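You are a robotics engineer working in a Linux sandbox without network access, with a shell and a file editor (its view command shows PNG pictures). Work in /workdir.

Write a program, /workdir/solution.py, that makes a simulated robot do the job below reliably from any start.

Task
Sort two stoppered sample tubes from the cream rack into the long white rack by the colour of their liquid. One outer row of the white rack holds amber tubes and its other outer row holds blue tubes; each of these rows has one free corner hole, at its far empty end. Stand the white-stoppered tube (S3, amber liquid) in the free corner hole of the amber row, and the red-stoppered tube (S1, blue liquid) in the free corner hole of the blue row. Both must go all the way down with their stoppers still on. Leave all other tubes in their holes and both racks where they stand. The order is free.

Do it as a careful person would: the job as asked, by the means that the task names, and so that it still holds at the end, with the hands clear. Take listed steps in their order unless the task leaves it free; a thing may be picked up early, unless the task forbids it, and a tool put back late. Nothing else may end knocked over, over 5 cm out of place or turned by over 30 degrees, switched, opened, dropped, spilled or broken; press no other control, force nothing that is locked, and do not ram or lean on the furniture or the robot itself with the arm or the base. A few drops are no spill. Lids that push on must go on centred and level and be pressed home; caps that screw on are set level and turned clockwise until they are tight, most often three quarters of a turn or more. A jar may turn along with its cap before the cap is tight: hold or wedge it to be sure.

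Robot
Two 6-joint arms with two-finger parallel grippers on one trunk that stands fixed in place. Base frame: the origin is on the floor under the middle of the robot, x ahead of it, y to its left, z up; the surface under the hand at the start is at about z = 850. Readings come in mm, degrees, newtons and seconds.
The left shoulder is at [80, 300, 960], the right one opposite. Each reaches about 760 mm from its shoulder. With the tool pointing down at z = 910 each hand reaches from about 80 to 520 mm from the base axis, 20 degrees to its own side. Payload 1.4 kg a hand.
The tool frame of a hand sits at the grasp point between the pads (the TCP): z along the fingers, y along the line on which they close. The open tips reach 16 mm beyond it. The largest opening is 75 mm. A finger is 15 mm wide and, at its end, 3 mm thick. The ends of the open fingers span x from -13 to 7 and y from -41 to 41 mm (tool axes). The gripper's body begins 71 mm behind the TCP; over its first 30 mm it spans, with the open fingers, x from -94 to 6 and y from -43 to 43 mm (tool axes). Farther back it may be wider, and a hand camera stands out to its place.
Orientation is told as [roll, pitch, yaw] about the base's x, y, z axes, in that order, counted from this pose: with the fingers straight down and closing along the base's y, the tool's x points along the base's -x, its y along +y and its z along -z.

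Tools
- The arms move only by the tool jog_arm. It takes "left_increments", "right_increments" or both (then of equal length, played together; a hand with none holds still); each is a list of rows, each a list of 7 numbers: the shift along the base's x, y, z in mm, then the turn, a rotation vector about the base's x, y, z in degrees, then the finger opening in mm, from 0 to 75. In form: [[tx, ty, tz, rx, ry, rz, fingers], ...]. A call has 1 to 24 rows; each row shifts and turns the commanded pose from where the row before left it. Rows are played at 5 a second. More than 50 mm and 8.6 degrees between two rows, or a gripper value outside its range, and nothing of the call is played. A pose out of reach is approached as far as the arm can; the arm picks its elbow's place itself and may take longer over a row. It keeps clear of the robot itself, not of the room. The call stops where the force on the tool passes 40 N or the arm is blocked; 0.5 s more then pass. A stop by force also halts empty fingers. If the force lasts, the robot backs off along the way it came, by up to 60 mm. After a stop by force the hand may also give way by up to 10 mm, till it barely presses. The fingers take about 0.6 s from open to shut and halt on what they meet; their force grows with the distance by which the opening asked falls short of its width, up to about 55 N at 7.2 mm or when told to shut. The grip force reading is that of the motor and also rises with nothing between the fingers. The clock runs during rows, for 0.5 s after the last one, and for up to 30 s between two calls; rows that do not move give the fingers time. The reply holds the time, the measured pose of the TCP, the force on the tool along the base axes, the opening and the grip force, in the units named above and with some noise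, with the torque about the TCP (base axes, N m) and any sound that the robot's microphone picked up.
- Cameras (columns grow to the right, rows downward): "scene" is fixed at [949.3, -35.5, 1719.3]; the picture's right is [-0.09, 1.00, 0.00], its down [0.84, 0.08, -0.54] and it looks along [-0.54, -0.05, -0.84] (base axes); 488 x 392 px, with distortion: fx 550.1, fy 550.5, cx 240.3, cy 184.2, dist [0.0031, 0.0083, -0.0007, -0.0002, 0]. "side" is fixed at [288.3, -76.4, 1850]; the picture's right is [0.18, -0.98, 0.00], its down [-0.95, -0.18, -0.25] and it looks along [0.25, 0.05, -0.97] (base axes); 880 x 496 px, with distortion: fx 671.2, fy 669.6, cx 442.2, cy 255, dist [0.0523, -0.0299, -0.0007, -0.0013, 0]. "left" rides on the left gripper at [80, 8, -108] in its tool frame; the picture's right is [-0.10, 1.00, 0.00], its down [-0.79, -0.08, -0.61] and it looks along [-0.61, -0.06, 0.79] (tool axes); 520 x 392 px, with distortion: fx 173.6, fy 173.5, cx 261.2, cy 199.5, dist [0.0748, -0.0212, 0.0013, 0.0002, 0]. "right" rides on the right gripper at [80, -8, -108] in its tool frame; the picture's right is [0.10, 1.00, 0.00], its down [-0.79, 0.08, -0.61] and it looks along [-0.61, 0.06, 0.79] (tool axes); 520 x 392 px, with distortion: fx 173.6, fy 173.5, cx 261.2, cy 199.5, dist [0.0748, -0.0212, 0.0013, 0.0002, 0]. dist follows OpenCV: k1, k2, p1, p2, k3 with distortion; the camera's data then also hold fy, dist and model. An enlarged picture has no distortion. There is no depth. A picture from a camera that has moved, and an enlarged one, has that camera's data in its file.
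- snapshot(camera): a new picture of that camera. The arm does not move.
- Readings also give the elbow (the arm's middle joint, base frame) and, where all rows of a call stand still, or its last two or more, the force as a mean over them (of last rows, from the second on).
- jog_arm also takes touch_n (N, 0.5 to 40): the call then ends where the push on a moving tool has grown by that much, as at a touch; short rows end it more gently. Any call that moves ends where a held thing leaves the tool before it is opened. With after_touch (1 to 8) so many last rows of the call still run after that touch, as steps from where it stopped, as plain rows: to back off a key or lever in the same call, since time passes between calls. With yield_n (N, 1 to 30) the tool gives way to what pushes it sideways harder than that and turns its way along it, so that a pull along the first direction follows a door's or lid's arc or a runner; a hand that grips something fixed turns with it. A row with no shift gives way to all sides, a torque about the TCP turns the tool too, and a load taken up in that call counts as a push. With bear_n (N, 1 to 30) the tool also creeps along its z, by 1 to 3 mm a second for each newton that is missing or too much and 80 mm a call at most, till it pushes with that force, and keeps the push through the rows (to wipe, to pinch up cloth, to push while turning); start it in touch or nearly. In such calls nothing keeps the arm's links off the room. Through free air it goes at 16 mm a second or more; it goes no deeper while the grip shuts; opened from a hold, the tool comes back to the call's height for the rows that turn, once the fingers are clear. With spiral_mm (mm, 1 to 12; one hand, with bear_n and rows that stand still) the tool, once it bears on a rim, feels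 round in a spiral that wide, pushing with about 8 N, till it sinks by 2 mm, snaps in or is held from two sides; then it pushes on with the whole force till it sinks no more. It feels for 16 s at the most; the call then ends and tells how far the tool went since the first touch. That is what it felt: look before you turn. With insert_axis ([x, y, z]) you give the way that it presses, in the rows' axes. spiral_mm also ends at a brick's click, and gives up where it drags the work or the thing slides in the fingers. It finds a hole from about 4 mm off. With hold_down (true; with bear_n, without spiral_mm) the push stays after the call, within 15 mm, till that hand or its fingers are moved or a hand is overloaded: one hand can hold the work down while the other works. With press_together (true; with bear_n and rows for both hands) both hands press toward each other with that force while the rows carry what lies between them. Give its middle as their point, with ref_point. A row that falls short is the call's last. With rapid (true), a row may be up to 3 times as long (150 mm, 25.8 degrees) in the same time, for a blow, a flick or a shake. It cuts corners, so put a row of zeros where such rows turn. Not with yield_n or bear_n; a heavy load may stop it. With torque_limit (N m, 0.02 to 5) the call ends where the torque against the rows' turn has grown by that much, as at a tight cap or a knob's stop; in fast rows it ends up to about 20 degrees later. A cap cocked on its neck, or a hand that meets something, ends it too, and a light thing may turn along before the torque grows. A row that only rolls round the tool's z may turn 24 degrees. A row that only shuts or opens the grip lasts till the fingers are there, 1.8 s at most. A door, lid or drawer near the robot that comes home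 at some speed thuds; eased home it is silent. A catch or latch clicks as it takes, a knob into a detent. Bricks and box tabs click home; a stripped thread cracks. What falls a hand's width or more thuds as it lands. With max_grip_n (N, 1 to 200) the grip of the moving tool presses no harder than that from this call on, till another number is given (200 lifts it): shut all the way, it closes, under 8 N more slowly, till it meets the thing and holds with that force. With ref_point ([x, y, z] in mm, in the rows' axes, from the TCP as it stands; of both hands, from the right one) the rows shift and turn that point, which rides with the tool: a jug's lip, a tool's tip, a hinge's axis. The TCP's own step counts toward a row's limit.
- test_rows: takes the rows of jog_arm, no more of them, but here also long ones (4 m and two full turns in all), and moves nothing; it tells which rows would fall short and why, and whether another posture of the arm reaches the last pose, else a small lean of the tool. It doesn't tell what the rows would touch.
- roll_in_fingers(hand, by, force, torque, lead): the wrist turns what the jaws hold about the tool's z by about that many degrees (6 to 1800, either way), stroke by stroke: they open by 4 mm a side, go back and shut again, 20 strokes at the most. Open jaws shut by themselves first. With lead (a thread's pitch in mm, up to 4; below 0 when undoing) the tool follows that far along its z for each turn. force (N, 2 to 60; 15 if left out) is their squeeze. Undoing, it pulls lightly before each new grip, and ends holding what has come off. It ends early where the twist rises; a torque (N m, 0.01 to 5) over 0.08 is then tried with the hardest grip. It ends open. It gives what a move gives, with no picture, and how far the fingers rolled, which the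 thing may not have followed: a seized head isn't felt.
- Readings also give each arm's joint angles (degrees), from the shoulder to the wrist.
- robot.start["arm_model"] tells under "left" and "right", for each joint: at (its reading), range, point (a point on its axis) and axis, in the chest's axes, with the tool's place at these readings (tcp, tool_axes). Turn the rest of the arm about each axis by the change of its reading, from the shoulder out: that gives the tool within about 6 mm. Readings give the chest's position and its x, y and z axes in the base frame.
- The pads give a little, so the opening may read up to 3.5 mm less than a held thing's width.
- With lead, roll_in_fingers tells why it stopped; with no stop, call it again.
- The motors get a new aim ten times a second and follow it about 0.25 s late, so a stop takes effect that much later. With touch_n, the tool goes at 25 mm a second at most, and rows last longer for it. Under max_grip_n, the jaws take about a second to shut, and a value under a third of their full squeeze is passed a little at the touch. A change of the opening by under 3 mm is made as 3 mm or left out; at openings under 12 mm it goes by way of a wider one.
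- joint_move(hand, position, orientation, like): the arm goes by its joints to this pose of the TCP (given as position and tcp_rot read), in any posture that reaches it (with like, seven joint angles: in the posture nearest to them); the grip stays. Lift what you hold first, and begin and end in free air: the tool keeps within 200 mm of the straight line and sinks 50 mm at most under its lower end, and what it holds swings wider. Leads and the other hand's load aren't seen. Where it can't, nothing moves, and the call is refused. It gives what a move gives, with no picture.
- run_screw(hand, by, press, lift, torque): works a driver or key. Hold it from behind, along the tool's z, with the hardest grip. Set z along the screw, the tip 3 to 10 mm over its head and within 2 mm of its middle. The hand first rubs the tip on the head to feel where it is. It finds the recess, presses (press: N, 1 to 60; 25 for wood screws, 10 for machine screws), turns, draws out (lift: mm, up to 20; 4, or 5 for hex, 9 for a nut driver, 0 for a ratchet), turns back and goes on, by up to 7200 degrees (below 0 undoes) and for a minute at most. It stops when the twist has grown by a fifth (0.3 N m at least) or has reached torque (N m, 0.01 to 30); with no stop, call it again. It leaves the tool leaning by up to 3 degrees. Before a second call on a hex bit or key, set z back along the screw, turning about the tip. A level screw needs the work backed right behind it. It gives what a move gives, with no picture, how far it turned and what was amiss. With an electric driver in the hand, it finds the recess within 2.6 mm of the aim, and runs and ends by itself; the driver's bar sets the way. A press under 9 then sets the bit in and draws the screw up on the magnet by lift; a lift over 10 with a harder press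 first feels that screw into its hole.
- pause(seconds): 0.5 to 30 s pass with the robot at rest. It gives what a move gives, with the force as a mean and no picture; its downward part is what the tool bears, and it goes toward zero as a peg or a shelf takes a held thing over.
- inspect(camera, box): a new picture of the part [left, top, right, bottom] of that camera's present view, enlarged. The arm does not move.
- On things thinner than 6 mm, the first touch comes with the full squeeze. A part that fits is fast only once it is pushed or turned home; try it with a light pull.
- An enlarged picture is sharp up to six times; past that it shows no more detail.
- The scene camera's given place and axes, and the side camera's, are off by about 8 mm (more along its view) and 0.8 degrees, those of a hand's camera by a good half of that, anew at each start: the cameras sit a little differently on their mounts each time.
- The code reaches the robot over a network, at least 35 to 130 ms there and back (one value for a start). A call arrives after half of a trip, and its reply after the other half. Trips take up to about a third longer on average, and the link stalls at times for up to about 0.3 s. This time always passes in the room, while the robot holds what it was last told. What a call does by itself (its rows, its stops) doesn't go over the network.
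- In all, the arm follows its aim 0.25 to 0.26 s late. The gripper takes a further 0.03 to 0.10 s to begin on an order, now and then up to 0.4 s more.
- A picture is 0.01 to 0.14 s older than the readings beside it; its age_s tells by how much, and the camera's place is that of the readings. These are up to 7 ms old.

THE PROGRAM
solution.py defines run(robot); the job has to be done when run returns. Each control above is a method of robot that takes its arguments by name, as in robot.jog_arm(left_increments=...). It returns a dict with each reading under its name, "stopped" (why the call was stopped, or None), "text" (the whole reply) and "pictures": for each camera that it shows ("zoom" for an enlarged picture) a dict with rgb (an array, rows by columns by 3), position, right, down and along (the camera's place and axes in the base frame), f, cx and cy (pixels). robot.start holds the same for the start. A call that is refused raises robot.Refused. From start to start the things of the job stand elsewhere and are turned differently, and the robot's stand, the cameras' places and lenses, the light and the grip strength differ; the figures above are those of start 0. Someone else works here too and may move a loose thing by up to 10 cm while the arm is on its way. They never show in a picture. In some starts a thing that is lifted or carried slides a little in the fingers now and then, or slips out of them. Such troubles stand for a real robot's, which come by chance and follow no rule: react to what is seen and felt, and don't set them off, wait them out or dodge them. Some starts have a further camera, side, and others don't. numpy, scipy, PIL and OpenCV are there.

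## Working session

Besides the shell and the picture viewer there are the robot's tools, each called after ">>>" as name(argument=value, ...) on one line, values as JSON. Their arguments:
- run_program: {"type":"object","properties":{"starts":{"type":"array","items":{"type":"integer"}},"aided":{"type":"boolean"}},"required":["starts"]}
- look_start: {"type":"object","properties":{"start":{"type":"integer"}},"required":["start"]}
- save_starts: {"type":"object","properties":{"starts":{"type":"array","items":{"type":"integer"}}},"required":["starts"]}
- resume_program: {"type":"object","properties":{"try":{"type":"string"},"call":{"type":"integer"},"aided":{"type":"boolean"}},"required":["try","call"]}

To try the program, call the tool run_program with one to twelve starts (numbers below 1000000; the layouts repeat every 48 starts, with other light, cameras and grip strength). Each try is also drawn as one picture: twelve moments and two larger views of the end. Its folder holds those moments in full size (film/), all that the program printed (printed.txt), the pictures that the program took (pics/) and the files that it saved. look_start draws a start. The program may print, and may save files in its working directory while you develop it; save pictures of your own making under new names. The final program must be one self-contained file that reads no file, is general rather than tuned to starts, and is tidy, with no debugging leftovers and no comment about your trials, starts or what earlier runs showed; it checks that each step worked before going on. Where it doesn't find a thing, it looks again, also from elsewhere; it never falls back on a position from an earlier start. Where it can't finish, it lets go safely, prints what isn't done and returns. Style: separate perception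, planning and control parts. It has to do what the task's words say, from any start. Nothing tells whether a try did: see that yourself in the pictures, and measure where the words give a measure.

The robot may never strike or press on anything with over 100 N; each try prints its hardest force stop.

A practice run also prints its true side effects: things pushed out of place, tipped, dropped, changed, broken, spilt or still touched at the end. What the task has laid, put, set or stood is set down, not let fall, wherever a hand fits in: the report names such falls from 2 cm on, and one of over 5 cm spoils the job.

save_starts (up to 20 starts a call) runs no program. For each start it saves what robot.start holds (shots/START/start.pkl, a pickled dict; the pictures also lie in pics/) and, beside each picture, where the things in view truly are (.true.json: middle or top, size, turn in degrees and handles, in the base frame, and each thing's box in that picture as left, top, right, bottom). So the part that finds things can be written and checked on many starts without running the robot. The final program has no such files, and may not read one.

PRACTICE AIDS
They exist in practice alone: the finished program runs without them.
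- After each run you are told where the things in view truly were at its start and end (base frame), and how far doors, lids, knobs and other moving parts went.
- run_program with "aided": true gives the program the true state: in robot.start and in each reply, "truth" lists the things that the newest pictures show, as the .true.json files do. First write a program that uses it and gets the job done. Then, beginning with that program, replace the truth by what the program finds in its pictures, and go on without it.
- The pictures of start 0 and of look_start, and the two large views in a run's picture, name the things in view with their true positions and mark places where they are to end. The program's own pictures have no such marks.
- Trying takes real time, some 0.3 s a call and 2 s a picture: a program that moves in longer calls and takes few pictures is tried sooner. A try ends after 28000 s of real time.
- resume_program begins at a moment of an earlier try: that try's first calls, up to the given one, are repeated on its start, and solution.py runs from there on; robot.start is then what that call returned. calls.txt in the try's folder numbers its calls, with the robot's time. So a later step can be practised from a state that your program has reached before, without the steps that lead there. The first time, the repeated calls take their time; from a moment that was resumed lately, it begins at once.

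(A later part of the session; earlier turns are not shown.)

```bash
cd /workdir && ls runs | tail -8 && cat runs/020_start2/log.txt | cut -c1-190
```

```text
016_start9
017_start9
018_start9
019_start9
020_start0
020_start13
020_start2
020_start7
[3] mount left True [83.5 9.1 -109.3]
[6] mount right True [81.1 -5.9 -117.7]
[10] search side cream [0.84] (array([450.7, 224. , 853.1]), array([-0.8, 0.1, -0.2]))
[12] search side white [0.79, 0.75, 0.68, 0.7] (array([612.7, -18.1, 859.9]), array([-1.1, -0.3, -0.2]))
[15] l cream [0.76, 0.8] lead [-0.6 -1.5 0.6] w 75.0 spare 188 place [447.9 235. 857.1] tilt [1.6 2.5 0.]
[15] contents [[-13.0, -65.0], [-13.0, 13.0], [-13.0, 65.0], [13.0, -13.0], [13.0, 13.0], [13.0, 39.0], [13.0, 65.0]] {0: [-13.0, 65.0], 1: [-13.0, 13.0]}
[15] plan left (5, 70, 0, 8)
[15] plan right (29, 76, -24, 0)
[19] l cream [0.8, 0.89] lead [-0.5 0.1 2.] w 75.0 spare 205 place [451.8 239.3 857.6] tilt [1.2 2.5 0.]
[19] plan left (5, 70, 0, 8)
[19] >> pick
[21] l cream [0.86] grip pt [2.7 3.9 146.5] pitch 70.3 lead [-0.4 1. -3.9] w 44.0 spare 298 
[23] l cream [0.84] grip pt [0.1 1.5 124.] pitch 69.7 lead [-0. 0.1 -3.4] w 44.0 spare 316 
[25] l cream [0.8] grip pt [1. -0.1 103.5] pitch 70.0 lead [-0.8 -0.1 -2.8] w 30.0 spare 333 
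[27] l cream [0.78] grip pt [0.3 0.3 88.5] pitch 69.7 lead [-1. -0.5 -2.9] w 30.0 spare 344 
[29] l cream [0.79] grip pt [-0. 0.2 79.1] pitch 70.0 lead [-0.8 -0.4 -3.5] w 30.0 spare 351 
[31] l cream [0.8] grip pt [-0.4 0.1 73.1] pitch 69.8 lead [-0.7 -0.7 -2.4] w 30.0 spare 354 
[32] grip 11.9
[33] l cream [0.79] grip pt [-0.6 -0. 72.8] pitch 70.0 lead [-0.6 -0.4 -2.] w 11.9 spare 354 
[36] << pick None
[39] l white [0.51, 0.82] tip [14.8 -159.4 105.6] lean [29.3 -13.1] lead [-1.7 -0.3 0.9] w 11.9 spare 31 place [618.4 -3.3 857.2] tilt [2.1 2.4 0.]
[39] >> place
[40]  tube 0.75 0.82 moved tip [2.2 -0.9 0.3] top [0.6 0.2 0.3]
[42]  tube 0.81 0.96 moved tip [-0.8 0.3 -0.1] top [-0.1 -0.1 -0.1]
[42] >> align
[44] l white [0.97] tip [6.5 12.7 56.8] lean [0.4 -3.3] lead [-2.1 -1.7 4.8] w 11.7 spare 104 
[46] l white [0.94] tip [1.8 2.1 40.3] lean [0.1 -0.6] lead [-3.2 -2.7 7.9] w 11.7 spare 121 
[48] l white [0.93] tip [0.6 -1.9 41.1] lean [-0.2 0.3] lead [-3.8 -1.7 5.3] w 11.6 spare 125 
[48] << align None
[48] >> lower
[50] l white [0.93] tip [-1.5 -1.6 36.] lean [-0.1 0.3] lead [-2.1 -1.1 4.5] w 11.6 spare 129 
[52] l white [0.92] tip [-1.2 -2.1 33.1] lean [-0.4 0.5] lead [-1.3 -0.5 1.5] w 11.6 spare 131 
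[54]  tube 0.84 0.99 moved tip [0.4 -0.4 -0.] top [0.5 0. -0.]
[56] l white [0.92] tip [-1.6 -2.8 28.6] lean [-0.2 0.7] lead [-0.4 -0.3 0.3] w 11.6 spare 134 
[58] l white [0.92] tip [-2. -2.5 26.7] lean [-0.2 0.5] lead [0.8 0.3 -3.5] w 11.6 spare 136 
[60] l white [0.91] tip [-0.8 -2.9 25.8] lean [-0.6 0.7] lead [1.3 1.7 -8.] w 11.6 spare 138 
[62] l white [0.9] tip [-0. 0. 20.9] lean [-0.3 0.2] lead [1.2 0.5 -9.5] w 11.6 spare 140 
[64] l white [0.88] tip [-1. 0.4 12.2] lean [0. 0.] lead [2.2 1.5 -6.7] w 11.6 spare 142 
[66] l white [0.86] tip [0.2 0.1 8.6] lean [0. 0.] lead [1. 0.3 -7.7] w 11.6 spare 144 
[68]  tube 0.86 0.93 moved tip [0.7 -0.2 0.1] top [0.2 0.1 0.1]
[70] l white [0.85] tip [0. 0.1 5.3] lean [-0.1 0.2] lead [1.5 0.2 -6.9] w 11.6 spare 146 
[72] l white [0.83] tip [0.7 0.7 2.9] lean [-0.1 0.2] lead [0.6 -0.2 -7.4] w 11.6 spare 147 
[74] l white [0.83] tip [0.8 0.7 2.7] lean [-0.1 0.2] lead [0.5 -0.3 -7.8] w 11.6 spare 147 
[76] l white [0.82] tip [-0.6 1.2 -0.6] lean [0.1 0.1] lead [1.6 -0.4 -7.3] w 11.6 spare 148 
[78] l white [0.83] tip [-0.2 1.1 -0.9] lean [0.1 0.1] lead [2. -0.9 -7.5] w 11.6 spare 148 
[80] l white [0.82] tip [1.1 0.6 -2.4] lean [0. 0.1] lead [0.6 -0.8 -8.9] w 11.6 spare 149 
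[82] l white [0.82] tip [1.5 0.3 -4.] lean [-0.3 0.2] lead [0.3 -1. -10.4] w 11.6 spare 151 
[84] l white [0.81] tip [1.6 0.1 -6.2] lean [-0.4 0.2] lead [-0.4 -1. -10.9] w 11.6 spare 153 
[86] l white [0.81] tip [-0. 0.4 -12.2] lean [-0.3 -0.3] lead [0.2 -0.9 -10.8] w 11.6 spare 155 
[88] l white [0.79] tip [-1.1 0.8 -18.5] lean [0.1 -0.5] lead [0.7 -1.2 -10.5] w 11.6 spare 158 
[90] l white [0.76] tip [-0.9 0.7 -24.7] lean [0.5 -0.5] lead [0.5 -1.5 -9.4] w 11.6 spare 160 
[92] l white [0.76] tip [-0.8 0.1 -29.5] lean [0.4 -0.3] lead [1.6 -0.8 -7.9] w 11.6 spare 163 
[94] l white [0.76] tip [-0.5 0. -31.2] lean [0.3 -0.3] lead [1.7 -1.1 -9.5] w 11.6 spare 165 
[96] l white [0.77] tip [1.6 -0.9 -29.6] lean [-0.4 0.] lead [0.4 -0.7 -13.6] w 11.6 spare 167 
[98] l white [0.76] tip [2. -1.1 -29.6] lean [-0.5 0.] lead [-0.2 0.1 -14.] w 11.6 spare 167 
[100] l white [0.76] tip [2.4 -1.3 -29.6] lean [-0.7 0.1] lead [-1.3 0.1 -14.6] w 11.6 spare 168 
[102] l white [0.76] tip [2.1 -1.1 -29.4] lean [-0.6 0.1] lead [-2.3 0.6 -14.9] w 11.6 spare 168 
[104] l white [0.76] tip [2.2 -1.2 -29.5] lean [-0.6 0.1] lead [-3.3 0.8 -15.5] w 11.6 spare 168 
[106] l white [0.76] tip [2.1 -1.1 -29.3] lean [-0.6 0.1] lead [-4.1 1.3 -16.2] w 11.6 spare 168 
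[108] l white [0.76] tip [1.1 -1.2 -30.3] lean [-0.3 0.1] lead [-4.5 1.3 -15.8] w 11.6 spare 168 
[110] l white [0.76] tip [0.3 -0.9 -30.3] lean [-0.2 0.1] lead [-4.1 2.2 -18.4] w 11.6 spare 169 
[112] l white [0.77] tip [0.7 -1.1 -30.2] lean [-0.4 0.2] lead [-4. 2.6 -21.5] w 11.6 spare 170 
[112] << lower False
[112] >> back_out
[114] l white [0.76] tip [-1. -0.3 -31.2] lean [0.1 0.] lead [-3.9 2.5 -14.9] w 11.6 spare 167 
[116] l white [0.76] tip [-3.9 1.1 -33.9] lean [1. -0.3] lead [-1.7 1.8 -6.4] w 11.6 spare 164 
[118] l white [0.76] tip [-7.3 2.6 -35.6] lean [2.1 -0.7] lead [0.7 0.4 0.8] w 11.5 spare 162 
[120] l white [0.77] tip [-6.1 1.7 -32.1] lean [2.1 -0.4] lead [2.3 0.1 2.9] w 11.6 spare 160 
[122] l white [0.76] tip [-4.3 1. -29.6] lean [1.6 -0.2] lead [3.1 -0.4 6.1] w 11.6 spare 159 
[124] l white [0.75] tip [-2.8 0.4 -27.4] lean [1.2 0.] lead [3.7 0.3 9.5] w 11.6 spare 158 
[126] l white [0.79] tip [1.9 0.1 -20.3] lean [0.1 -0.1] lead [1.7 -0.2 8.5] w 11.5 spare 156 
[128] l white [0.79] tip [2.1 0.1 -16.3] lean [-0.4 0.1] lead [1. -0.6 10.3] w 11.5 spare 154 
[130] l white [0.8] tip [2.9 -0.3 -8.5] lean [-0.5 0.1] lead [-0.2 0. 8.6] w 11.5 spare 151 
[132] l white [0.82] tip [2.6 0.7 -0.7] lean [-0.5 0.1] lead [-1. -0.2 7.] w 11.6 spare 147 
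[134] l white [0.85] tip [0.8 1.5 5.7] lean [0. -0.1] lead [-1.1 -0.8 6.6] w 11.6 spare 144 
[136] l white [0.86] tip [0.5 1.5 10.1] lean [0.1 -0.2] lead [-1.4 -1. 8.] w 11.6 spare 141 
[136] << back_out None
[136] >> align
[138] l white [0.95] tip [0. 1.4 60.4] lean [1. -0.4] lead [-1.1 -1. 5.4] w 11.6 spare 105 
[140] l white [0.95] tip [1.3 -0. 47.3] lean [0.3 -0.1] lead [-2.7 -0.7 2.] w 11.6 spare 120 
[142] l white [0.93] tip [-1.7 0.8 37.5] lean [0.4 -0.2] lead [-1.3 -1.2 2.5] w 11.6 spare 127 
[142] << align None
[142] >> lower
[144] l white [0.93] tip [-0.2 0. 34.8] lean [-0.2 0.] lead [-1.3 -1.4 -0.6] w 11.6 spare 131 
[146] l white [0.92] tip [0.2 -0.2 31.] lean [-0.4 0.1] lead [-1.4 -2. -2.6] w 11.5 spare 135 
[148]  tube 0.86 0.97 moved tip [0.1 0. -0.2] top [-0.1 0. -0.2]
[150] l white [0.93] tip [0.5 -0.3 28.3] lean [-0.7 0.2] lead [-1.2 -1.6 -5.4] w 11.5 spare 137 
[152] l white [0.91] tip [-0.8 0.2 22.6] lean [-0.4 0.2] lead [0.1 -1.5 -5.7] w 11.5 spare 139 
[154] l white [0.91] tip [-0.3 -0.1 22.3] lean [-0.6 0.2] lead [0.6 -1.4 -11.1] w 11.5 spare 141 
[156] l white [0.89] tip [-0.8 0.1 16.9] lean [-0.4 0.1] lead [1.1 -1.7 -11.8] w 11.5 spare 143 
[158] l white [0.87] tip [-0.4 -0.2 11.4] lean [-0.2 0.] lead [1.1 -1.8 -11.9] w 11.5 spare 144 
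[160]  tube 0.84 0.97 moved tip [-0.2 -0.1 -0.] top [-0.1 0. -0.]
[162] l white [0.86] tip [-0.9 0. 5.9] lean [0.1 -0.] lead [1.4 -2. -10.1] w 11.5 spare 146 
[164] l white [0.84] tip [-0.5 -0.2 5.] lean [0.1 -0.] lead [1.7 -1.8 -12.3] w 11.5 spare 147 
[166] l white [0.84] tip [-0.3 -0.3 -0.2] lean [0.2 -0.1] lead [1.7 -1.1 -10.4] w 11.5 spare 149 
[168] l white [0.83] tip [-0. -0.4 -2.3] lean [0.1 -0.] lead [1.3 -1. -11.] w 11.5 spare 151 
[170] l white [0.83] tip [0.6 -0.6 -3.8] lean [-0. 0.1] lead [0.3 -1.7 -12.3] w 11.5 spare 153 
[172] l white [0.81] tip [0.6 -0.6 -6.7] lean [-0.1 0.1] lead [0.3 -1.3 -12.4] w 11.6 spare 155 
[174] l white [0.8] tip [0.2 -0.3 -14.7] lean [0.1 -0.] lead [0.1 -0.3 -10.4] w 11.6 spare 158 
[176] l white [0.79] tip [-0. -0.2 -20.3] lean [0.2 -0.] lead [-0.1 -0.6 -10.6] w 11.5 spare 161 
[178] l white [0.76] tip [0.2 -0.3 -23.9] lean [0.2 -0.] lead [-0.5 -0.3 -11.5] w 11.5 spare 164 
[180] l white [0.76] tip [0.9 -0.6 -29.6] lean [0.2 -0.] lead [-0.9 -0.6 -9.2] w 11.5 spare 166 
[182] l white [0.75] tip [0.4 -0.4 -31.] lean [0.2 -0.] lead [-1.2 -0.3 -8.8] w 11.5 spare 167 
[184] l white [0.76] tip [2.1 -1.1 -29.4] lean [-0.4 0.2] lead [-2.4 -0.2 -12.9] w 11.5 spare 170 
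[186] l white [0.76] tip [3. -1.5 -28.4] lean [-0.7 0.4] lead [-3.4 0.9 -14.5] w 11.6 spare 170 
[188] l white [0.76] tip [3.2 -1.6 -27.5] lean [-1. 0.5] lead [-4.5 0.8 -15.5] w 11.5 spare 170 
[190] l white [0.77] tip [2.3 -1.1 -28.5] lean [-0.8 0.2] lead [-5.2 1.6 -14.9] w 11.5 spare 169 
[192] l white [0.77] tip [1.2 -1. -29.4] lean [-0.5 0.2] lead [-5.6 1.7 -14.8] w 11.5 spare 169 
[194] l white [0.76] tip [1.2 -1. -29.3] lean [-0.5 0.2] lead [-5.9 2.1 -15.] w 11.5 spare 169 
[196] l white [0.76] tip [0.3 -0.9 -29.8] lean [-0.2 0.2] lead [-5.6 2.8 -15.3] w 11.6 spare 168 
[198] l white [0.76] tip [0.1 -0.8 -29.9] lean [-0.2 0.2] lead [-5.7 2.9 -18.] w 11.5 spare 170 
[200] l white [0.77] tip [0.2 -0.8 -30.] lean [-0.2 0.1] lead [-5.5 3.1 -20.6] w 11.5 spare 170 
[200] << lower False
[200] >> back_out
[202] l white [0.76] tip [-0.2 -0.5 -30.3] lean [-0.1 0.1] lead [-5.3 3.1 -14.8] w 11.5 spare 167 
[204] l white [0.76] tip [-7.3 2.7 -36.1] lean [2.2 -0.8] lead [-1.8 1.5 -3.7] w 11.6 spare 164 
[206] l white [0.76] tip [-7.5 2.8 -34.9] lean [2.2 -0.9] lead [0.9 1.1 0.8] w 11.5 spare 163 
[208] l white [0.76] tip [-5.3 1.8 -30.8] lean [1.9 -0.6] lead [1.6 0.3 2.5] w 11.6 spare 162 
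[210] l white [0.75] tip [-2.8 0.6 -27.6] lean [1.1 -0.2] lead [1.8 0.8 5.3] w 11.6 spare 161 
[212] l white [0.78] tip [-0.9 1. -24.] lean [0.6 -0.5] lead [2.2 2.4 7.7] w 11.6 spare 159 
[214] l white [0.79] tip [0.6 0.4 -20.8] lean [0.3 -0.4] lead [0.7 0.9 9.8] w 11.5 spare 157 
[216] l white [0.8] tip [1.9 0.1 -13.1] lean [-0.3 -0.1] lead [0. 1.4 8.2] w 11.5 spare 155 
[218] l white [0.82] tip [2.2 0. -6.1] lean [-0.4 -0.1] lead [-1. 1.6 7.2] w 11.5 spare 153 
[220] l white [0.83] tip [2.4 0.3 1.9] lean [-0.8 0.] lead [-1.1 1.6 5.3] w 11.5 spare 149 
[222] l white [0.85] tip [-0.3 1. 6.9] lean [-0.2 -0.2] lead [-0.3 0.2 6.3] w 11.5 spare 145 
[224] l white [0.89] tip [1. -0.3 14.7] lean [-0.1 0.2] lead [-1.3 1. 4.5] w 11.5 spare 141 
[224] << back_out None
[224] >> align
[226] l white [0.94] tip [1. 0.8 69.8] lean [0.7 -0.3] lead [-2. 0. -2.9] w 11.5 spare 105 
[228] l white [0.94] tip [0.1 1.2 38.4] lean [1. -0.4] lead [-3.2 -0.3 1.1] w 11.5 spare 126 
[230] l white [0.93] tip [0.2 -0.8 39.4] lean [-0.2 -0.] lead [-3. 0.2 -0.2] w 11.5 spare 131 
[230] << align None
[230] >> lower
[232] l white [0.93] tip [-1.4 -0.2 32.8] lean [-0.2 -0.] lead [-1.4 0.1 0.6] w 11.5 spare 135 
[234]  tube 0.85 0.97 moved tip [-0. 0.1 -0.1] top [-0.2 0. -0.1]
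[236] l white [0.91] tip [-0.7 -0.4 30.8] lean [-0.6 0.1] lead [-1.2 -0.5 -2.9] w 11.5 spare 137 
[238] l white [0.92] tip [-1.1 -0.2 27.1] lean [-0.6 0.1] lead [0.6 0.1 -5.2] w 11.5 spare 139 
[240] l white [0.93] tip [-1. -0.8 26.6] lean [-0.6 0.3] lead [1. -0.7 -10.] w 11.5 spare 140 
[242] l white [0.9] tip [-0.2 -1.2 25.4] lean [-0.9 0.4] lead [1.7 -0.1 -14.5] w 11.5 spare 142 
[244] l white [0.9] tip [-1.3 -2.1 16.1] lean [-0.1 0.3] lead [1.9 0.6 -11.3] w 11.5 spare 143 
[246] l white [0.89] tip [0.1 -2.1 14.1] lean [-0.2 0.3] lead [1.3 1.8 -14.2] w 11.5 spare 145 
[248] l white [0.86] tip [-1. -0.1 6.] lean [0.3 0.] lead [1.8 1.4 -11.3] w 11.5 spare 147 
[250]  tube 0.85 0.84 moved tip [0.8 -0.1 0.1] top [0.2 -0. 0.1]
[252] l white [0.85] tip [-0.1 -0.5 4.4] lean [-0.2 0.2] lead [2.2 1.6 -12.6] w 11.5 spare 149 
[254] l white [0.83] tip [-0. -0.2 1.3] lean [-0.2 0.2] lead [2.5 1.4 -12.9] w 11.5 spare 150 
[256] l white [0.84] tip [0.2 0.1 -0.4] lean [-0.1 0.1] lead [2.1 1.3 -13.8] w 11.5 spare 151 
[258] l white [0.82] tip [0.4 0.1 -2.2] lean [0.1 0.1] lead [1.5 1.3 -14.6] w 11.5 spare 152 
[260] l white [0.83] tip [0.8 -0. -3.] lean [-0.1 0.2] lead [1.3 1.3 -17.] w 11.5 spare 154 
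[262] l white [0.82] tip [1.6 -0. -7.] lean [-0.1 0.2] lead [0.1 1.2 -15.9] w 11.5 spare 155 
[264] l white [0.8] tip [0.6 0.2 -13.7] lean [-0.2 0.2] lead [0.1 0.7 -15.2] w 11.5 spare 158 
[266] l white [0.78] tip [0.2 0.3 -18.9] lean [0.1 0.1] lead [-0.3 0.5 -15.9] w 11.5 spare 161 
[268] l white [0.76] tip [0. 0.3 -23.3] lean [0.1 0.2] lead [0.3 0.7 -16.4] w 11.5 spare 163 
[270] l white [0.75] tip [0.1 0.3 -27.8] lean [0.4 0.1] lead [-0.5 0.5 -15.7] w 11.5 spare 165 
[272] l white [0.75] tip [1.1 0.4 -29.9] lean [0.1 -0.2] lead [-0.1 2.1 -16.6] w 11.5 spare 167 
[274] l white [0.75] tip [0.6 0.4 -32.] lean [0.2 -0.2] lead [-0.5 1.5 -15.1] w 11.6 spare 169 
[276] l white [0.76] tip [2.7 -0.2 -30.2] lean [-0.5 -0.1] lead [-1.9 1.5 -19.5] w 11.6 spare 171 
[278] l white [0.76] tip [2.9 0. -29.4] lean [-0.9 0.1] lead [-3.1 1.5 -20.8] w 11.6 spare 171 
[280] l white [0.75] tip [2.7 -0.1 -28.9] lean [-1. 0.] lead [-3.9 0.1 -21.5] w 11.5 spare 171 
[282] l white [0.75] tip [1.7 -0.1 -30.1] lean [-0.6 0.1] lead [-3.7 1.4 -21.] w 11.6 spare 170 
[284] l white [0.76] tip [0.8 0.1 -30.3] lean [-0.5 0.1] lead [-4.6 -0.2 -21.2] w 11.5 spare 170 
[286] l white [0.75] tip [1. 0.1 -30.2] lean [-0.5 0.1] lead [-4.3 1.1 -23.6] w 11.5 spare 170 
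[288] l white [0.75] tip [1. -0. -30.3] lean [-0.5 0.1] lead [-4.6 0.7 -26.5] w 11.5 spare 171 
[288] << lower False
[288] >> back_out
[290] l white [0.76] tip [-4.7 1.8 -35.7] lean [1.1 -0.4] lead [-2. -1. -15.7] w 11.6 spare 167 
[292] l white [0.76] tip [-6.2 2.3 -36.] lean [1.7 -0.6] lead [0.6 -0.9 -10.] w 11.6 spare 165 
[294] l white [0.77] tip [-5.5 2. -33.2] lean [1.8 -0.6] lead [1.9 -2. -7.] w 11.5 spare 163 
[296] l white [0.76] tip [-3.7 1.1 -31.1] lean [1.3 -0.3] lead [3. -1.4 -3.4] w 11.6 spare 162 
[298] l white [0.75] tip [-1.1 -0. -26.4] lean [0.6 -0.1] lead [2.2 -1.9 -2.5] w 11.5 spare 160 
[300] l white [0.77] tip [0.3 -0.7 -23.] lean [0.5 -0.] lead [1.2 -1.2 -0.1] w 11.6 spare 158 
[302] l white [0.79] tip [0.9 -0.7 -21.1] lean [0.3 -0.1] lead [0.5 -0.1 3.6] w 11.5 spare 157 
[304] l white [0.79] tip [1. -0.7 -16.1] lean [-0.2 0.1] lead [0.2 -0.3 4.7] w 11.5 spare 155 
[306] l white [0.81] tip [1.1 -0.8 -9.6] lean [-0.2 0.1] lead [-0.1 0.1 3.9] w 11.5 spare 152 
[308] l white [0.83] tip [1. -0.8 -2.2] lean [-0.3 0.1] lead [-0.1 1.4 3.1] w 11.5 spare 149 
[310] l white [0.85] tip [-0.5 0.1 3.8] lean [-0.2 -0.] lead [0.5 0.7 2.8] w 11.5 spare 145 
[312] l white [0.88] tip [0.3 -0.1 9.9] lean [-0.1 -0.1] lead [0.4 1.4 2.9] w 11.5 spare 141 
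[312] << back_out None
[312] TROUBLE the tube sticks in its hole None
[317] search side cream [0.88] (array([449.2, 224.2, 853.3]), array([-0.9, 0.1, 0.7]))
[319] search side white [0.79] (array([612.8, -18.1, 859.8]), array([-1.2, -0.3, -0.2]))
[322] l white [0.49, 0.84] tip [-122.6 40.5 69.3] lean [30.4 -11.6] lead [-1.4 3.7 -5.] w 11.5 spare 30 place [618.7 -2.5 857.8] tilt [2. 2.3 0.]
[322] >> place
[323]  tube 0.76 0.84 moved tip [7.6 -0.2 -6.5] top [-0.6 0.6 -6.8]
[325]  tube 0.81 0.96 moved tip [0.7 0.1 -0.] top [0.1 -0. -0.]
[325] >> align
[327] l white [0.99] tip [4. 10.8 66.3] lean [1.1 -3.] lead [-1.1 1.2 -4.2] w 11.5 spare 76 
[329] l white [0.97] tip [1.7 2.2 43.6] lean [-0.4 -0.5] lead [-2. -0.8 -3.9] w 11.5 spare 102 
[331] l white [0.97] tip [-0.4 1.4 37.2] lean [0.1 -0.3] lead [-1.8 -1.1 -2.9] w 11.5 spare 105 
[331] << align None
[331] >> lower
[333] l white [0.95] tip [0.5 -1.6 32.6] lean [-0.1 0.3] lead [-2. 0.2 -4.3] w 11.5 spare 109 
[335]  tube 0.78 0.94 moved tip [-0.5 0. -0.] top [-0. 0. -0.]
[337] l white [0.95] tip [-1.3 -0.9 25.1] lean [0.2 0.2] lead [-1.2 0.2 -3.1] w 11.5 spare 113 
[339] l white [0.93] tip [-0.3 -1.7 21.5] lean [-0.1 0.4] lead [-1.4 0.3 -5.] w 11.5 spare 117 
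[341] l white [0.93] tip [-0.8 -1.5 15.5] lean [-0. 0.3] lead [-1.4 0.9 -4.9] w 11.5 spare 120 
[343] l white [0.91] tip [-0.8 -1.4 13.4] lean [-0. 0.3] lead [-0.6 1.1 -8.1] w 11.5 spare 123 
[345] l white [0.91] tip [-1.2 -2. 9.2] lean [-0. 0.3] lead [0. 1.4 -8.3] w 11.5 spare 125 
[347]  tube 0.78 0.64 moved tip [-0.1 -0. -0.] top [-0.1 0. -0.]
[349] l white [0.91] tip [-1.2 -1.7 6.9] lean [-0. 0.4] lead [0.6 1.8 -8.8] w 11.5 spare 127 
[351] l white [0.9] tip [-0.3 -0.3 7.2] lean [-0.2 0.2] lead [0.9 2. -9.4] w 11.5 spare 126 
[353] l white [0.91] tip [0.5 -0.6 7.9] lean [-0.4 0.3] lead [0.3 1.5 -13.] w 11.5 spare 127 
[355] l white [0.89] tip [0.7 0.3 5.6] lean [-0.4 0.1] lead [0.2 1. -13.4] w 11.5 spare 128 
[357] l white [0.88] tip [0.3 0.5 3.1] lean [-0.3 0.1] lead [0.8 1.2 -14.1] w 11.5 spare 129 
[359] l white [0.86] tip [-0.7 1. 0.6] lean [-0.1 0.] lead [1.6 0.6 -14.4] w 11.5 spare 130 
[361] l white [0.87] tip [-0.8 1. -1.1] lean [0. -0.1] lead [2.2 0.8 -13.2] w 11.5 spare 129 
[363] l white [0.87] tip [0.8 0.3 -1.2] lean [-0.2 0.] lead [1.4 0.8 -16.] w 11.5 spare 130 
[365] l white [0.87] tip [0.9 0.3 -3.5] lean [-0.3 0.1] lead [0.8 0.4 -16.9] w 11.5 spare 132 
[367] l white [0.87] tip [1.4 0.1 -4.7] lean [-0.4 0.1] lead [0.5 0.7 -18.4] w 11.5 spare 133 
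[369] l white [0.86] tip [1.3 0. -7.5] lean [-0.5 0.2] lead [0.1 0.5 -18.5] w 11.6 spare 134 
[371] l white [0.86] tip [0.3 0.4 -12.2] lean [-0.1 -0.] lead [0.1 0.8 -19.5] w 11.6 spare 137 
[373] l white [0.85] tip [-0.3 0.6 -19.3] lean [0.2 -0.1] lead [0.4 0.8 -18.8] w 11.6 spare 140 
[375] l white [0.84] tip [-0.8 0.7 -24.9] lean [0.2 -0.1] lead [0.6 0.2 -18.1] w 11.6 spare 143 
[377] l white [0.82] tip [-0.6 0.6 -27.1] lean [0.3 -0.1] lead [0.3 -0.6 -18.6] w 11.6 spare 144 
[379] l white [0.82] tip [-0.1 0.4 -30.9] lean [0.1 -0.] lead [0.5 0.1 -18.1] w 11.6 spare 146 
[381] l white [0.8] tip [-0. 0.3 -34.4] lean [0.1 -0.1] lead [0.3 0.2 -17.5] w 11.6 spare 148 
[383] l white [0.79] tip [-0.2 0.4 -37.2] lean [0. -0.] lead [0.2 0.1 -17.7] w 11.6 spare 149 
[385] l white [0.77] tip [1. -0.2 -41.] lean [-0. 0.] lead [-0.2 0.3 -16.8] w 11.6 spare 151 
[387] l white [0.75] tip [-0.2 0.3 -45.7] lean [0. 0.] lead [0.6 -0.1 -15.9] w 11.6 spare 153 
[389] l white [0.78] tip [-0.5 0.4 -47.2] lean [0.1 0.] lead [1.1 -0.4 -15.8] w 11.6 spare 153 
[389] << lower True
[391] << place None
[394] l white [0.68, 0.96] grip pt [-67.6 -11.4 174.8] pitch 42.5 lead [-1.5 3. -3.] w 25.6 spare 65 place [618.6 -2.9 858.7] tilt [2.7 2.2 0.]
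[394] plan left (43, 74, 0, 0)
[394] plan right (16, 68, -24, 0)
[399] r cream [0.81, 0.89] grip pt [-48.3 203.3 131.1] pitch 39.4 lead [-0.3 2. -4.] w 75.0 spare 15 place [442.7 246.1 867.2] tilt [-1.4 4.7 0.]
[399] plan right (16, 68, -24, 0)
[399] >> pick
[401] r cream [0.88] grip pt [2.9 -2.3 140.9] pitch 69.1 lead [0.6 4.3 -4.7] w 44.0 spare 34 
[403] r cream [0.87] grip pt [2.2 -0.3 126.8] pitch 68.9 lead [-1. 2.4 -9.3] w 44.0 spare 40 
[405] r cream [0.87] grip pt [0.2 -0.6 114.6] pitch 68.3 lead [-0.9 2.2 -5.1] w 44.0 spare 44 
[407] r cream [0.85] grip pt [0.6 -0.5 106.2] pitch 69.0 lead [-1.3 1.9 -8.7] w 30.0 spare 48 
[409] r cream [0.8] grip pt [-0.2 -0.1 85.1] pitch 67.9 lead [-1. 1.2 -7.7] w 30.0 spare 52 
[411] r cream [0.79] grip pt [0.3 0.4 77.] pitch 67.5 lead [-0.6 0.6 -8.6] w 30.0 spare 54 
[413] r cream [0.8] grip pt [0.7 0.3 71.9] pitch 67.8 lead [-0.7 -0.4 -8.6] w 30.0 spare 56 
[414] grip 11.9
[415] r cream [0.81] grip pt [-0.1 -0.1 71.2] pitch 68.3 lead [-0.8 -0.9 -7.8] w 11.9 spare 56 
[418] << pick None
[421] r white [0.75, 1.03] tip [40.1 -429.9 88.] lean [31.6 6.9] lead [-1.1 -1.3 6.2] w 11.5 spare 29 place [606.9 -3.4 860.3] tilt [2.1 4.2 0.]
[421] >> place
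[422]  tube 0.76 0.51 moved tip [4.7 -0.3 -0.6] top [1.9 -0.2 -0.6]
[424]  tube 0.77 0.58 moved tip [0.1 -0.1 0.] top [0.2 0. 0.]
[424] >> align
[426] r white [0.94] tip [0.7 3.7 63.1] lean [0.3 -0.7] lead [2.5 1. -3.6] w 11.5 spare 51 
[428] r white [0.95] tip [0.1 1.8 33.8] lean [1.3 0.3] lead [0. -0.7 5.5] w 11.5 spare 64 
[430] r white [0.91] tip [1.1 1.6 32.6] lean [0.3 0.2] lead [-1.5 -1.3 10.2] w 11.5 spare 69 
[430] << align None
[430] >> lower
[432]  tube 0.83 0.73 moved tip [-0.7 0.3 -0.] top [0.3 0.1 -0.]
[434] r white [0.88] tip [-0.5 0.7 27.4] lean [0.3 0.3] lead [-1.2 -1.3 9.5] w 11.5 spare 75 
[436] r white [0.86] tip [-0.1 0.8 23.3] lean [-0.2 0.1] lead [-0.6 -2. 8.1] w 11.5 spare 80 
[438] r white [0.88] tip [-0.4 0.6 18.1] lean [-0.3 0.1] lead [-0.3 -2.1 7.5] w 11.5 spare 83 
[440] r white [0.9] tip [-0.2 0. 13.] lean [-0.3 0.] lead [0.1 -1.4 6.4] w 11.5 spare 85 
[442] r white [0.9] tip [0.3 -1.2 13.2] lean [-0.4 -0.] lead [-0. -0.3 2.3] w 11.5 spare 87 
[444] r white [0.92] tip [-0.1 -2.1 5.7] lean [-0.3 -0.] lead [0.8 0.8 5.1] w 11.5 spare 88 
[446]  tube 0.83 0.75 moved tip [-0.1 0. 0.] top [-0.1 -0. 0.]
[448] r white [0.92] tip [-0.2 -2.2 5.8] lean [-0.3 -0.1] lead [1.1 1.3 4.8] w 11.5 spare 87 
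[450] r white [0.92] tip [-1.2 -2.1 6.1] lean [0. -0.1] lead [2. 2.1 4.2] w 11.5 spare 86 
[452] r white [0.92] tip [0. -1.9 8.9] lean [-0.3 -0.2] lead [2.3 2.9 1.5] w 11.5 spare 85 
[454] r white [0.91] tip [-0.1 -0.6 8.9] lean [-0.3 -0.2] lead [2.8 2.5 -1.6] w 11.5 spare 86 
[456] r white [0.91] tip [1. -0.1 6.4] lean [-0.2 -0.2] lead [1.9 2.4 -2.1] w 11.5 spare 86 
[458] r white [0.91] tip [2.2 0.3 6.9] lean [-0.6 -0.3] lead [0.8 2.1 -5.3] w 11.5 spare 88 
[460] r white [0.91] tip [1.5 0.8 5.8] lean [-0.4 -0.2] lead [0.6 1.7 -5.1] w 11.5 spare 87 
[462] r white [0.91] tip [-1.5 -0. 2.7] lean [0.3 0.1] lead [1.5 1.6 -2.1] w 11.5 spare 87 
[464] r white [0.92] tip [-1.5 -0.1 2.8] lean [0.3 0.1] lead [2. 1.5 -2.6] w 11.5 spare 88 
[466] r white [0.91] tip [0.7 0.7 1.9] lean [0. 0.] lead [1. 1.2 -5.3] w 11.5 spare 89 
[468] r white [0.91] tip [1.1 0.8 0.6] lean [-0.1 -0.] lead [0.2 1.2 -6.5] w 11.5 spare 91 
[470] r white [0.89] tip [1.2 0.9 -3.2] lean [-0.2 -0.1] lead [-0.1 0.8 -5.5] w 11.5 spare 93 
[472] r white [0.89] tip [0.8 0.7 -7.1] lean [-0.2 -0.1] lead [-0.1 0.7 -5.1] w 11.6 spare 95 
[474] r white [0.9] tip [0.2 0.5 -11.7] lean [-0.2 -0.1] lead [-0.5 0.8 -6.3] w 11.5 spare 97 
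[476] r white [0.93] tip [-0.2 0.3 -15.9] lean [-0.2 -0.] lead [0.4 -0.1 -8.] w 11.5 spare 100 
[478] r white [0.92] tip [-0.7 0.2 -21.1] lean [-0. 0.] lead [0.5 0.2 -8.5] w 11.5 spare 102 
[480] r white [0.9] tip [0.3 0.6 -24.5] lean [-0. 0.] lead [0.2 -0.6 -9.3] w 11.5 spare 104 
[482] r white [0.91] tip [0.1 0.6 -28.] lean [-0.1 0.] lead [-0.1 0.2 -8.9] w 11.5 spare 105 
[484] r white [0.9] tip [-0.6 0.3 -31.1] lean [-0. 0.1] lead [0.3 0.4 -8.8] w 11.5 spare 106 
[486] r white [0.88] tip [-0.5 0.3 -33.] lean [-0.2 0.] lead [0.9 -0.2 -9.7] w 11.5 spare 107 
[488] r white [0.88] tip [0.3 0.5 -36.1] lean [-0.1 0.] lead [0.5 -0.8 -9.8] w 11.5 spare 108 
[490] r white [0.87] tip [0. 0.3 -39.5] lean [-0.1 0.1] lead [0.5 -1. -8.9] w 11.5 spare 109 
[492] r white [0.78] tip [0.5 0.6 -46.1] lean [0.2 0.1] lead [0.1 -1.6 -8.9] w 11.5 spare 112 
[494] r white [0.75] tip [-0.3 -0.1 -50.5] lean [0.7 0.3] lead [-0. -1.1 -7.6] w 11.5 spare 113 
[494] << lower True
[496] << place None
[499] r white [0.88, 1.07] grip pt [-87.1 -2.3 167.1] pitch 42.0 lead [-2.2 -1.8 6.3] w 25.5 spare 30 place [607.5 -3.5 863.9] tilt [2.3 4.3 0.]
[501] real 1225
```

```bash
cd /workdir && cat dev.py tile.py t12.py; ls; ls runs/020_start2; python3 - <<'E'
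import json
d=json.load(open('/workdir/shots/2/pics/000_scene.true.json'))
print(json.dumps(d)[:3500])
E
```

```text
import glob,pickle,json,time,os
for _f in sorted(glob.glob('/workdir/src/[a-z]_*.py')): exec(compile(open(_f).read(),_f,'exec'))
from tile import tile
np.set_printoptions(precision=1,suppress=True,linewidth=170)
def draw(view,T,P,up=2,col=(0,0,255),im=None):
    if im is None: im=cv2.resize(view.rgb[:,:,::-1],None,fx=up,fy=up,interpolation=cv2.INTER_CUBIC)
    for u in (view.pixels(apply(T,P[:,:3]))+.5)*up-.5:
        if np.abs(u).max()<5000: cv2.circle(im,tuple((u*16).astype(int).tolist()),12,col,-1,cv2.LINE_AA,4)
    return im
def truth(s):
    for c in ('scene','side','left','right'):
        for t in json.load(open(f'/workdir/shots/{s%48}/pics/000_{c}.true.json'))['things']:
            if t['name']=='cream tube rack':
                p=np.array(t['centre']); p[2]=850; return {'cream':p,'white':p+[164.3,-240,0]}
import cv2,sys,numpy as np
def tile(ims,n,out,scale=1):
    ims=[cv2.imread(i) if isinstance(i,str) else i for i in ims]
    if scale!=1: ims=[cv2.resize(i,None,fx=scale,fy=scale,interpolation=cv2.INTER_AREA if scale<1 else cv2.INTER_CUBIC) for i in ims]
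    H=max(i.shape[0] for i in ims);W=max(i.shape[1] for i in ims)
    ims=[np.pad(i,((0,H-i.shape[0]+2),(0,W-i.shape[1]+2),(0,0))) for i in ims]
    while len(ims)%n: ims.append(ims[0]*0)
    cv2.imwrite(out,np.vstack([np.hstack(ims[i:i+n]) for i in range(0,len(ims),n)]))
if __name__=='__main__': tile(sys.argv[4:],int(sys.argv[2]),sys.argv[1],float(sys.argv[3]))
from dev import *
import types
cream,white=cream_rack(),white_rack()
cream.tubes={(-13.,65.):116,(-13.,13.):116,(-13.,-65.):105,(13.,39.):105,(13.,-13.):105}
st=pickle.load(open('shots/0/start.pkl','rb'))
H=[types.SimpleNamespace(chain=Chain(st,h),camera_y=y,hand=h) for h,y in (('left',8),('right',-8))]
for s in (13,9,4,8,11,2,36,30,32,7,26,0,17,12,29,39,35,1,31,5,37,27):
    tr=truth(s); places={r:frame(None,tr[r.name]) for r in (cream,white)}; o=f'{s:2d}'; t=time.time()
    for col,hole in ((BLUE,(-13.,65.)),(AMBER,(-13.,13.))):
        for h in H:
            src,tg=Slot(cream,hole),Slot(white,white.goals[col]); p=plan_transfer(h,places,src,tg)
            if p:
                b=slot_point(places,src,5); g=grip_pose(h.chain,b,p.pitch,p.pick_turn); held=inverse(g)@frame(None,b)
                r=release_height(h.chain,h.camera_y,places,tg,held,p.place_turn); sp=h.chain.spare_reach(carry_pose(h.chain,slot_point(places,tg,111),held,p.place_turn))
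                o+=f' | {h.hand[0]} c{p.cost:3.0f} p{p.pitch} {p.pick_turn:3d} {p.place_turn:3d} r{r:2.0f} room{clearance(g,gripper_points(30,h.camera_y),places,src):3.0f} sp{sp:3.0f}'
            else: o+=' | '+' '*39
    print(o,round(time.time()-t,1))
__pycache__
an1.py
an3.py
cal11.pkl
cal8.pkl
dbg.py
dev.py
exp1.py
exp2.py
exp3.py
exp4.py
exp5.py
exp6.py
exp7.py
exp8.py
exp9.py
exp_base.py
expb.py
expr.py
geo1.py
geo2.py
geo3.py
geo_c.pkl
geo_init.pkl
geo_w.pkl
kin.py
mk.sh
mont.py
pc.py
pics
plot.py
runs
shots
solution.py
src
start0
summ.py
t1.py
t10.py
t11.py
t12.py
t2.py
t3.py
t4.py
t5.py
t6.py
t7.py
t8.py
t9.py
t_fit.py
t_scan.py
tile.py
trk.py
v
calls.txt
film
film.png
log.txt
pics
printed.txt
solution.py
{"time_s": 0.0, "things": [{"name": "sample tube", "centre": [437.0, 247.0, 905.0], "size": [12.0, 12.0, 100.0], "yaw": -90.0, "tilt": 1, "foot_top_z": [855.0, 955.0], "box": [337, 193, 348, 218]}, {"name": "white rack back row hole 15", "top": [647.0, -114.0, 887.0], "size": [14.0, 14.0], "yaw": -90.0}, {"name": "sample tube", "centre": [437.0, 299.0, 905.0], "size": [12.0, 12.0, 100.0], "yaw": -90.0, "tilt": 1, "foot_top_z": [855.0, 955.0], "box": [367, 190, 379, 206]}, {"name": "white rack front row hole 1", "top": [581.0, 98.0, 887.0], "size": [14.0, 14.0], "yaw": -90.0}, {"name": "tube stopper", "centre": [437.0, 299.0, 957.0], "size": [14.0, 14.0, 19.0], "yaw": -90.0, "tilt": 1, "foot_top_z": [947.0, 966.0], "box": [372, 182, 382, 194]}, {"name": "tube stopper", "centre": [437.0, 247.0, 957.0], "size": [14.0, 14.0, 19.0], "yaw": -90.0, "tilt": 1, "foot_top_z": [947.0, 966.0], "box": [341, 184, 350, 196]}, {"name": "glass test tube", "centre": [462.0, 272.0, 905.0], "size": [12.0, 12.0, 100.0], "yaw": -90.0, "tilt": 1, "foot_top_z": [855.0, 955.0], "box":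 [352, 200, 367, 230]}, {"name": "cream tube rack", "centre": [450.0, 233.0, 881.0], "size": [168.0, 66.0, 62.0], "yaw": -90.0, "tilt": 0, "foot_top_z": [850.0, 912.0], "box": [281, 194, 387, 248]}, {"name": "glass test tube", "centre": [462.0, 221.0, 905.0], "size": [12.0, 12.0, 100.0], "yaw": -90.0, "tilt": 1, "foot_top_z": [855.0, 955.0], "box": [322, 201, 336, 233]}, {"name": "blank tube", "centre": [437.0, 169.0, 905.0], "size": [12.0, 12.0, 100.0], "yaw": -90.0, "tilt": 1, "foot_top_z": [855.0, 955.0], "box": [292, 192, 302, 222]}, {"name": "glass test tube", "centre": [583.0, -114.0, 937.0], "size": [12.0, 12.0, 100.0], "yaw": -90.0, "tilt": 1, "foot_top_z": [887.0, 988.0], "box": [113, 279, 133, 308]}, {"name": "glass test tube", "centre": [583.0, -99.0, 937.0], "size": [12.0, 12.0, 100.0], "yaw": -90.0, "tilt": 1, "foot_top_z": [887.0, 988.0], "box": [124, 278, 142, 308]}, {"name": "glass test tube", "centre": [583.0, -84.0, 937.0], "size": [12.0, 12.0, 100.0], "yaw": -90.0, "tilt": 1, "foot_top_z": [887.0, 988.0], "box": [134, 277, 152, 307]}, {"name": "glass test tube", "centre": [583.0, -69.0, 937.0], "size": [12.0, 12.0, 100.0], "yaw": -90.0, "tilt": 1, "foot_top_z": [887.0, 988.0], "box": [146, 276, 162, 306]}, {"name": "glass test tube", "centre": [582.0, -53.0, 937.0], "size": [12.0, 12.0, 100.0], "yaw": -90.0, "tilt": 1, "foot_top_z": [887.0, 988.0], "box": [156, 276, 171, 305]}, {"name": "glass test tube", "centre": [582.0, -38.0, 937.0], "size": [12.0, 12.0, 100.0], "yaw": -90.0, "tilt": 1, "foot_top_z": [887.0, 988.0], "box": [166, 275, 181, 305]}]}
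```

```bash
cd /workdir && cat > t13.py <<'E'
from dev import *
import collections
acc=collections.defaultdict(list)
for s in range(40):
    seen={}
    for c in ('scene','side','left','right'):
        f=f'shots/{s}/pics/000_{c}.true.json'
        if not os.path.exists(f): continue
        for t in json.load(open(f))['things']:
            seen[(t['name'],tuple(t.get('centre') or t.get('top')))]=t
    cr=[k[1] for k in seen if k[0]=='cream tube rack']
    if not cr: continue
    c=np.array(cr[0])
    for (n,p),t in seen.items():
        d=np.array(p)-c*(1,1,0)
        key=None
        for k in acc:
            if k[0]==n and np.linalg.norm(np.array(k[1])-d)<5: key=k
        acc[key or (n,tuple(d))].append(np.r_[d,t.get('yaw',0)])
for k in sorted(acc,key=lambda k:(round(k[1][0]/20),k[1][1])):
    a=np.array(acc[k]); print(k[0][:30].ljust(30),len(a),np.round(a.mean(0),2).tolist(),np.round(a.std(0)[:2],2).tolist())
E
python3 t13.py
```

```text
vortex mixer speed dial        3 [-45.33, 408.0, 883.0, 0.0] [1.7, 0.0]
vortex mixer mode dial         3 [-45.33, 463.0, 883.0, 0.0] [1.7, 0.0]
blank tube                     33 [-13.0, -64.0, 905.0, -90.0] [0.0, 0.0]
sample tube                    40 [-13.0, 14.0, 905.0, -90.0] [0.0, 0.0]
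tube stopper                   40 [-13.0, 14.0, 957.0, -90.0] [0.0, 0.0]
sample tube                    40 [-13.0, 66.0, 905.0, -90.0] [0.0, 0.0]
tube stopper                   40 [-13.0, 66.0, 957.0, -90.0] [0.0, 0.0]
cream tube rack                40 [0.0, 0.0, 881.0, -90.0] [0.0, 0.0]
vortex mixer speed dial        1 [6.0, 408.0, 883.0, 0.0] [0.0, 0.0]
vortex mixer speed dial        1 [-9.0, 408.0, 883.0, 0.0] [0.0, 0.0]
vortex mixer speed dial        1 [-2.0, 408.0, 883.0, 0.0] [0.0, 0.0]
vortex mixer mode dial         1 [-2.0, 463.0, 883.0, 0.0] [0.0, 0.0]
controller power switch        2 [14.0, -784.0, 913.0, 0.0] [2.0, 0.0]
glass test tube                39 [12.0, -12.0, 905.0, -90.0] [0.0, 0.0]
glass test tube                40 [12.0, 39.0, 905.0, -90.0] [0.0, 0.0]
controller test button         1 [48.0, -849.0, 909.0, 0.0] [0.0, 0.0]
controller power switch        1 [50.0, -784.0, 913.0, 0.0] [0.0, 0.0]
vortex mixer speed dial        2 [33.5, 408.0, 883.0, 0.0] [1.5, 0.0]
vortex mixer                   1 [41.0, 435.0, 893.0, -90.0] [0.0, 0.0]
vortex mixer speed dial        1 [61.0, 408.0, 883.0, 0.0] [0.0, 0.0]
vortex mixer cup               1 [53.0, 435.0, 951.0, 0.0] [0.0, 0.0]
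vortex mixer speed dial        1 [128.0, 225.0, 883.0, 0.0] [0.0, 0.0]
vortex mixer speed dial        3 [128.0, 254.67, 883.0, 0.0] [0.0, 1.7]
vortex mixer speed dial        1 [128.0, 273.0, 883.0, 0.0] [0.0, 0.0]
vortex mixer speed dial        1 [128.0, 279.0, 883.0, 0.0] [0.0, 0.0]
vortex mixer mode dial         1 [128.0, 280.0, 883.0, 0.0] [0.0, 0.0]
vortex mixer mode dial         3 [128.0, 309.67, 883.0, 0.0] [0.0, 1.7]
vortex mixer mode dial         1 [128.0, 328.0, 883.0, 0.0] [0.0, 0.0]
vortex mixer mode dial         1 [128.0, 334.0, 883.0, 0.0] [0.0, 0.0]
vortex mixer speed dial        1 [128.0, 351.0, 883.0, 0.0] [0.0, 0.0]
glass test tube                40 [132.9, -346.12, 937.0, -90.0] [0.3, 0.33]
glass test tube                39 [132.9, -331.13, 937.0, -90.0] [0.3, 0.33]
glass test tube                35 [132.89, -316.14, 937.0, -90.0] [0.32, 0.35]
glass test tube                34 [132.88, -301.15, 937.0, -90.0] [0.32, 0.35]
glass test tube                30 [131.87, -285.17, 937.0, -90.0] [0.34, 0.37]
glass test tube                26 [131.88, -270.19, 937.0, -90.0] [0.32, 0.39]
glass test tube                3 [132.0, -255.33, 937.0, -90.0] [0.0, 0.47]
white rack front row hole 1    40 [130.9, -134.12, 887.0, -90.0] [0.3, 0.33]
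white test tube rack           1 [164.0, -231.0, 908.0, -90.0] [0.0, 0.0]
lab beaker                     2 [157.0, 200.0, 897.0, -70.0] [2.0, 0.0]
controller reset button        1 [183.0, -1077.0, 909.0, 0.0] [0.0, 0.0]
controller test button         1 [185.0, -1032.0, 909.0, 0.0] [0.0, 0.0]
controller test button         1 [185.0, -1000.0, 909.0, 0.0] [0.0, 0.0]
controller power switch        1 [187.0, -967.0, 913.0, 0.0] [0.0, 0.0]
controller power switch        2 [187.0, -936.5, 913.0, 0.0] [0.0, 1.5]
controller power switch        1 [187.0, -919.0, 913.0, 0.0] [0.0, 0.0]
white rack back row hole 15    39 [196.9, -346.13, 887.0, -90.0] [0.3, 0.33]
```

```bash
cd /workdir && ls runs/020_start2/pics | head -8; cat runs/020_start2/pics/$(ls runs/020_start2/pics | grep json | tail -1); sed -n 1,12p runs/020_start2/calls.txt | cut -c1-200; cat t10.py | head -40; du -sh runs; df -h . | tail -1
```

```text
000_left.json
000_left.png
000_right.json
000_right.png
000_scene.json
000_scene.png
000_side.json
000_side.png
{"position": [432.3, -186.0, 1102.6], "right": [-0.3716, 0.9196, -0.1276], "down": [0.0711, 0.1651, 0.9837], "along": [0.9257, 0.3565, -0.1267], "f": 379.2, "cx": 109.9, "cy": 410.5, "age_s": 0.044}1 1.5 s jog_arm
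2 5.3 s jog_arm
3 5.3 s inspect
4 6.8 s jog_arm
5 10.5 s jog_arm
6 10.5 s inspect
7 14.1 s jog_arm
8 15.9 s jog_arm
9 15.9 s snapshot
10 16.5 s inspect
11 16.7 s snapshot
12 17.3 s inspect
from dev import *
o=pickle.load(open('runs/012_start9/out.pkl','rb')); white=white_rack(); W=frame(None,truth(9)['white'])
ims=[]; rng=np.random.default_rng(1)
for hand,colour in (('left',BLUE),('right',AMBER)):
    g={x[0]:x for x in o if x[1]==hand}; sc={x[0]:x for x in o if x[1]=='scene'}
    for tag in ('rack','air',f'{colour} [0, 0]',f'{colour} [0, -2]',f'{colour} [0, 2]','1 [2.5, 0]'):
        if tag+' top' not in g: continue
        x=g[tag+' top']; held=x[7]; mount=x[4]; line=f'{hand} {tag:10}'
        for use in (('all',),('top','low'),('top','low','all')):
          for k in range(2):
            pivot=held@frame(held[:3,:3].T@tool_rotation(55 if hand=='left' else 62,0).T,[0,0,85])
            sp=np.array([2,1,6,.03,.08,.001])
            start=pivot@nudge(rng.normal(size=6)*sp*k*[.3,1,1,1,1,1])@inverse(pivot)@held; t=time.time()
            T,e,c=TubeFit([(View(g[f'{tag} {u}'][2]),mount) for u in use],colour,start,pivot,sp).best()
            d=lambda z:apply(inverse(pivot)@T,z*UP)-apply(inverse(pivot)@held,z*UP)
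            line+=f'\n    {use} {e:.2f} {c:.2f} tip {d(0)} top {d(100)} {time.time()-t:.1f}s'
        print(line)
        if tag[0] in 'a01' and len(ims)<12:
          for u in ('top','low'):
            v=View(g[f'{tag} {u}'][2]); ims.append(draw(v,inverse(mount)@T,tube_edges(apply(inverse(T),mount[:3,3])),up=1)[::-1,::-1][:,130:390])
tile(ims,6,'v/a.png')
710M	runs
/dev/vda        252G  2.3G   79G   3% /
```

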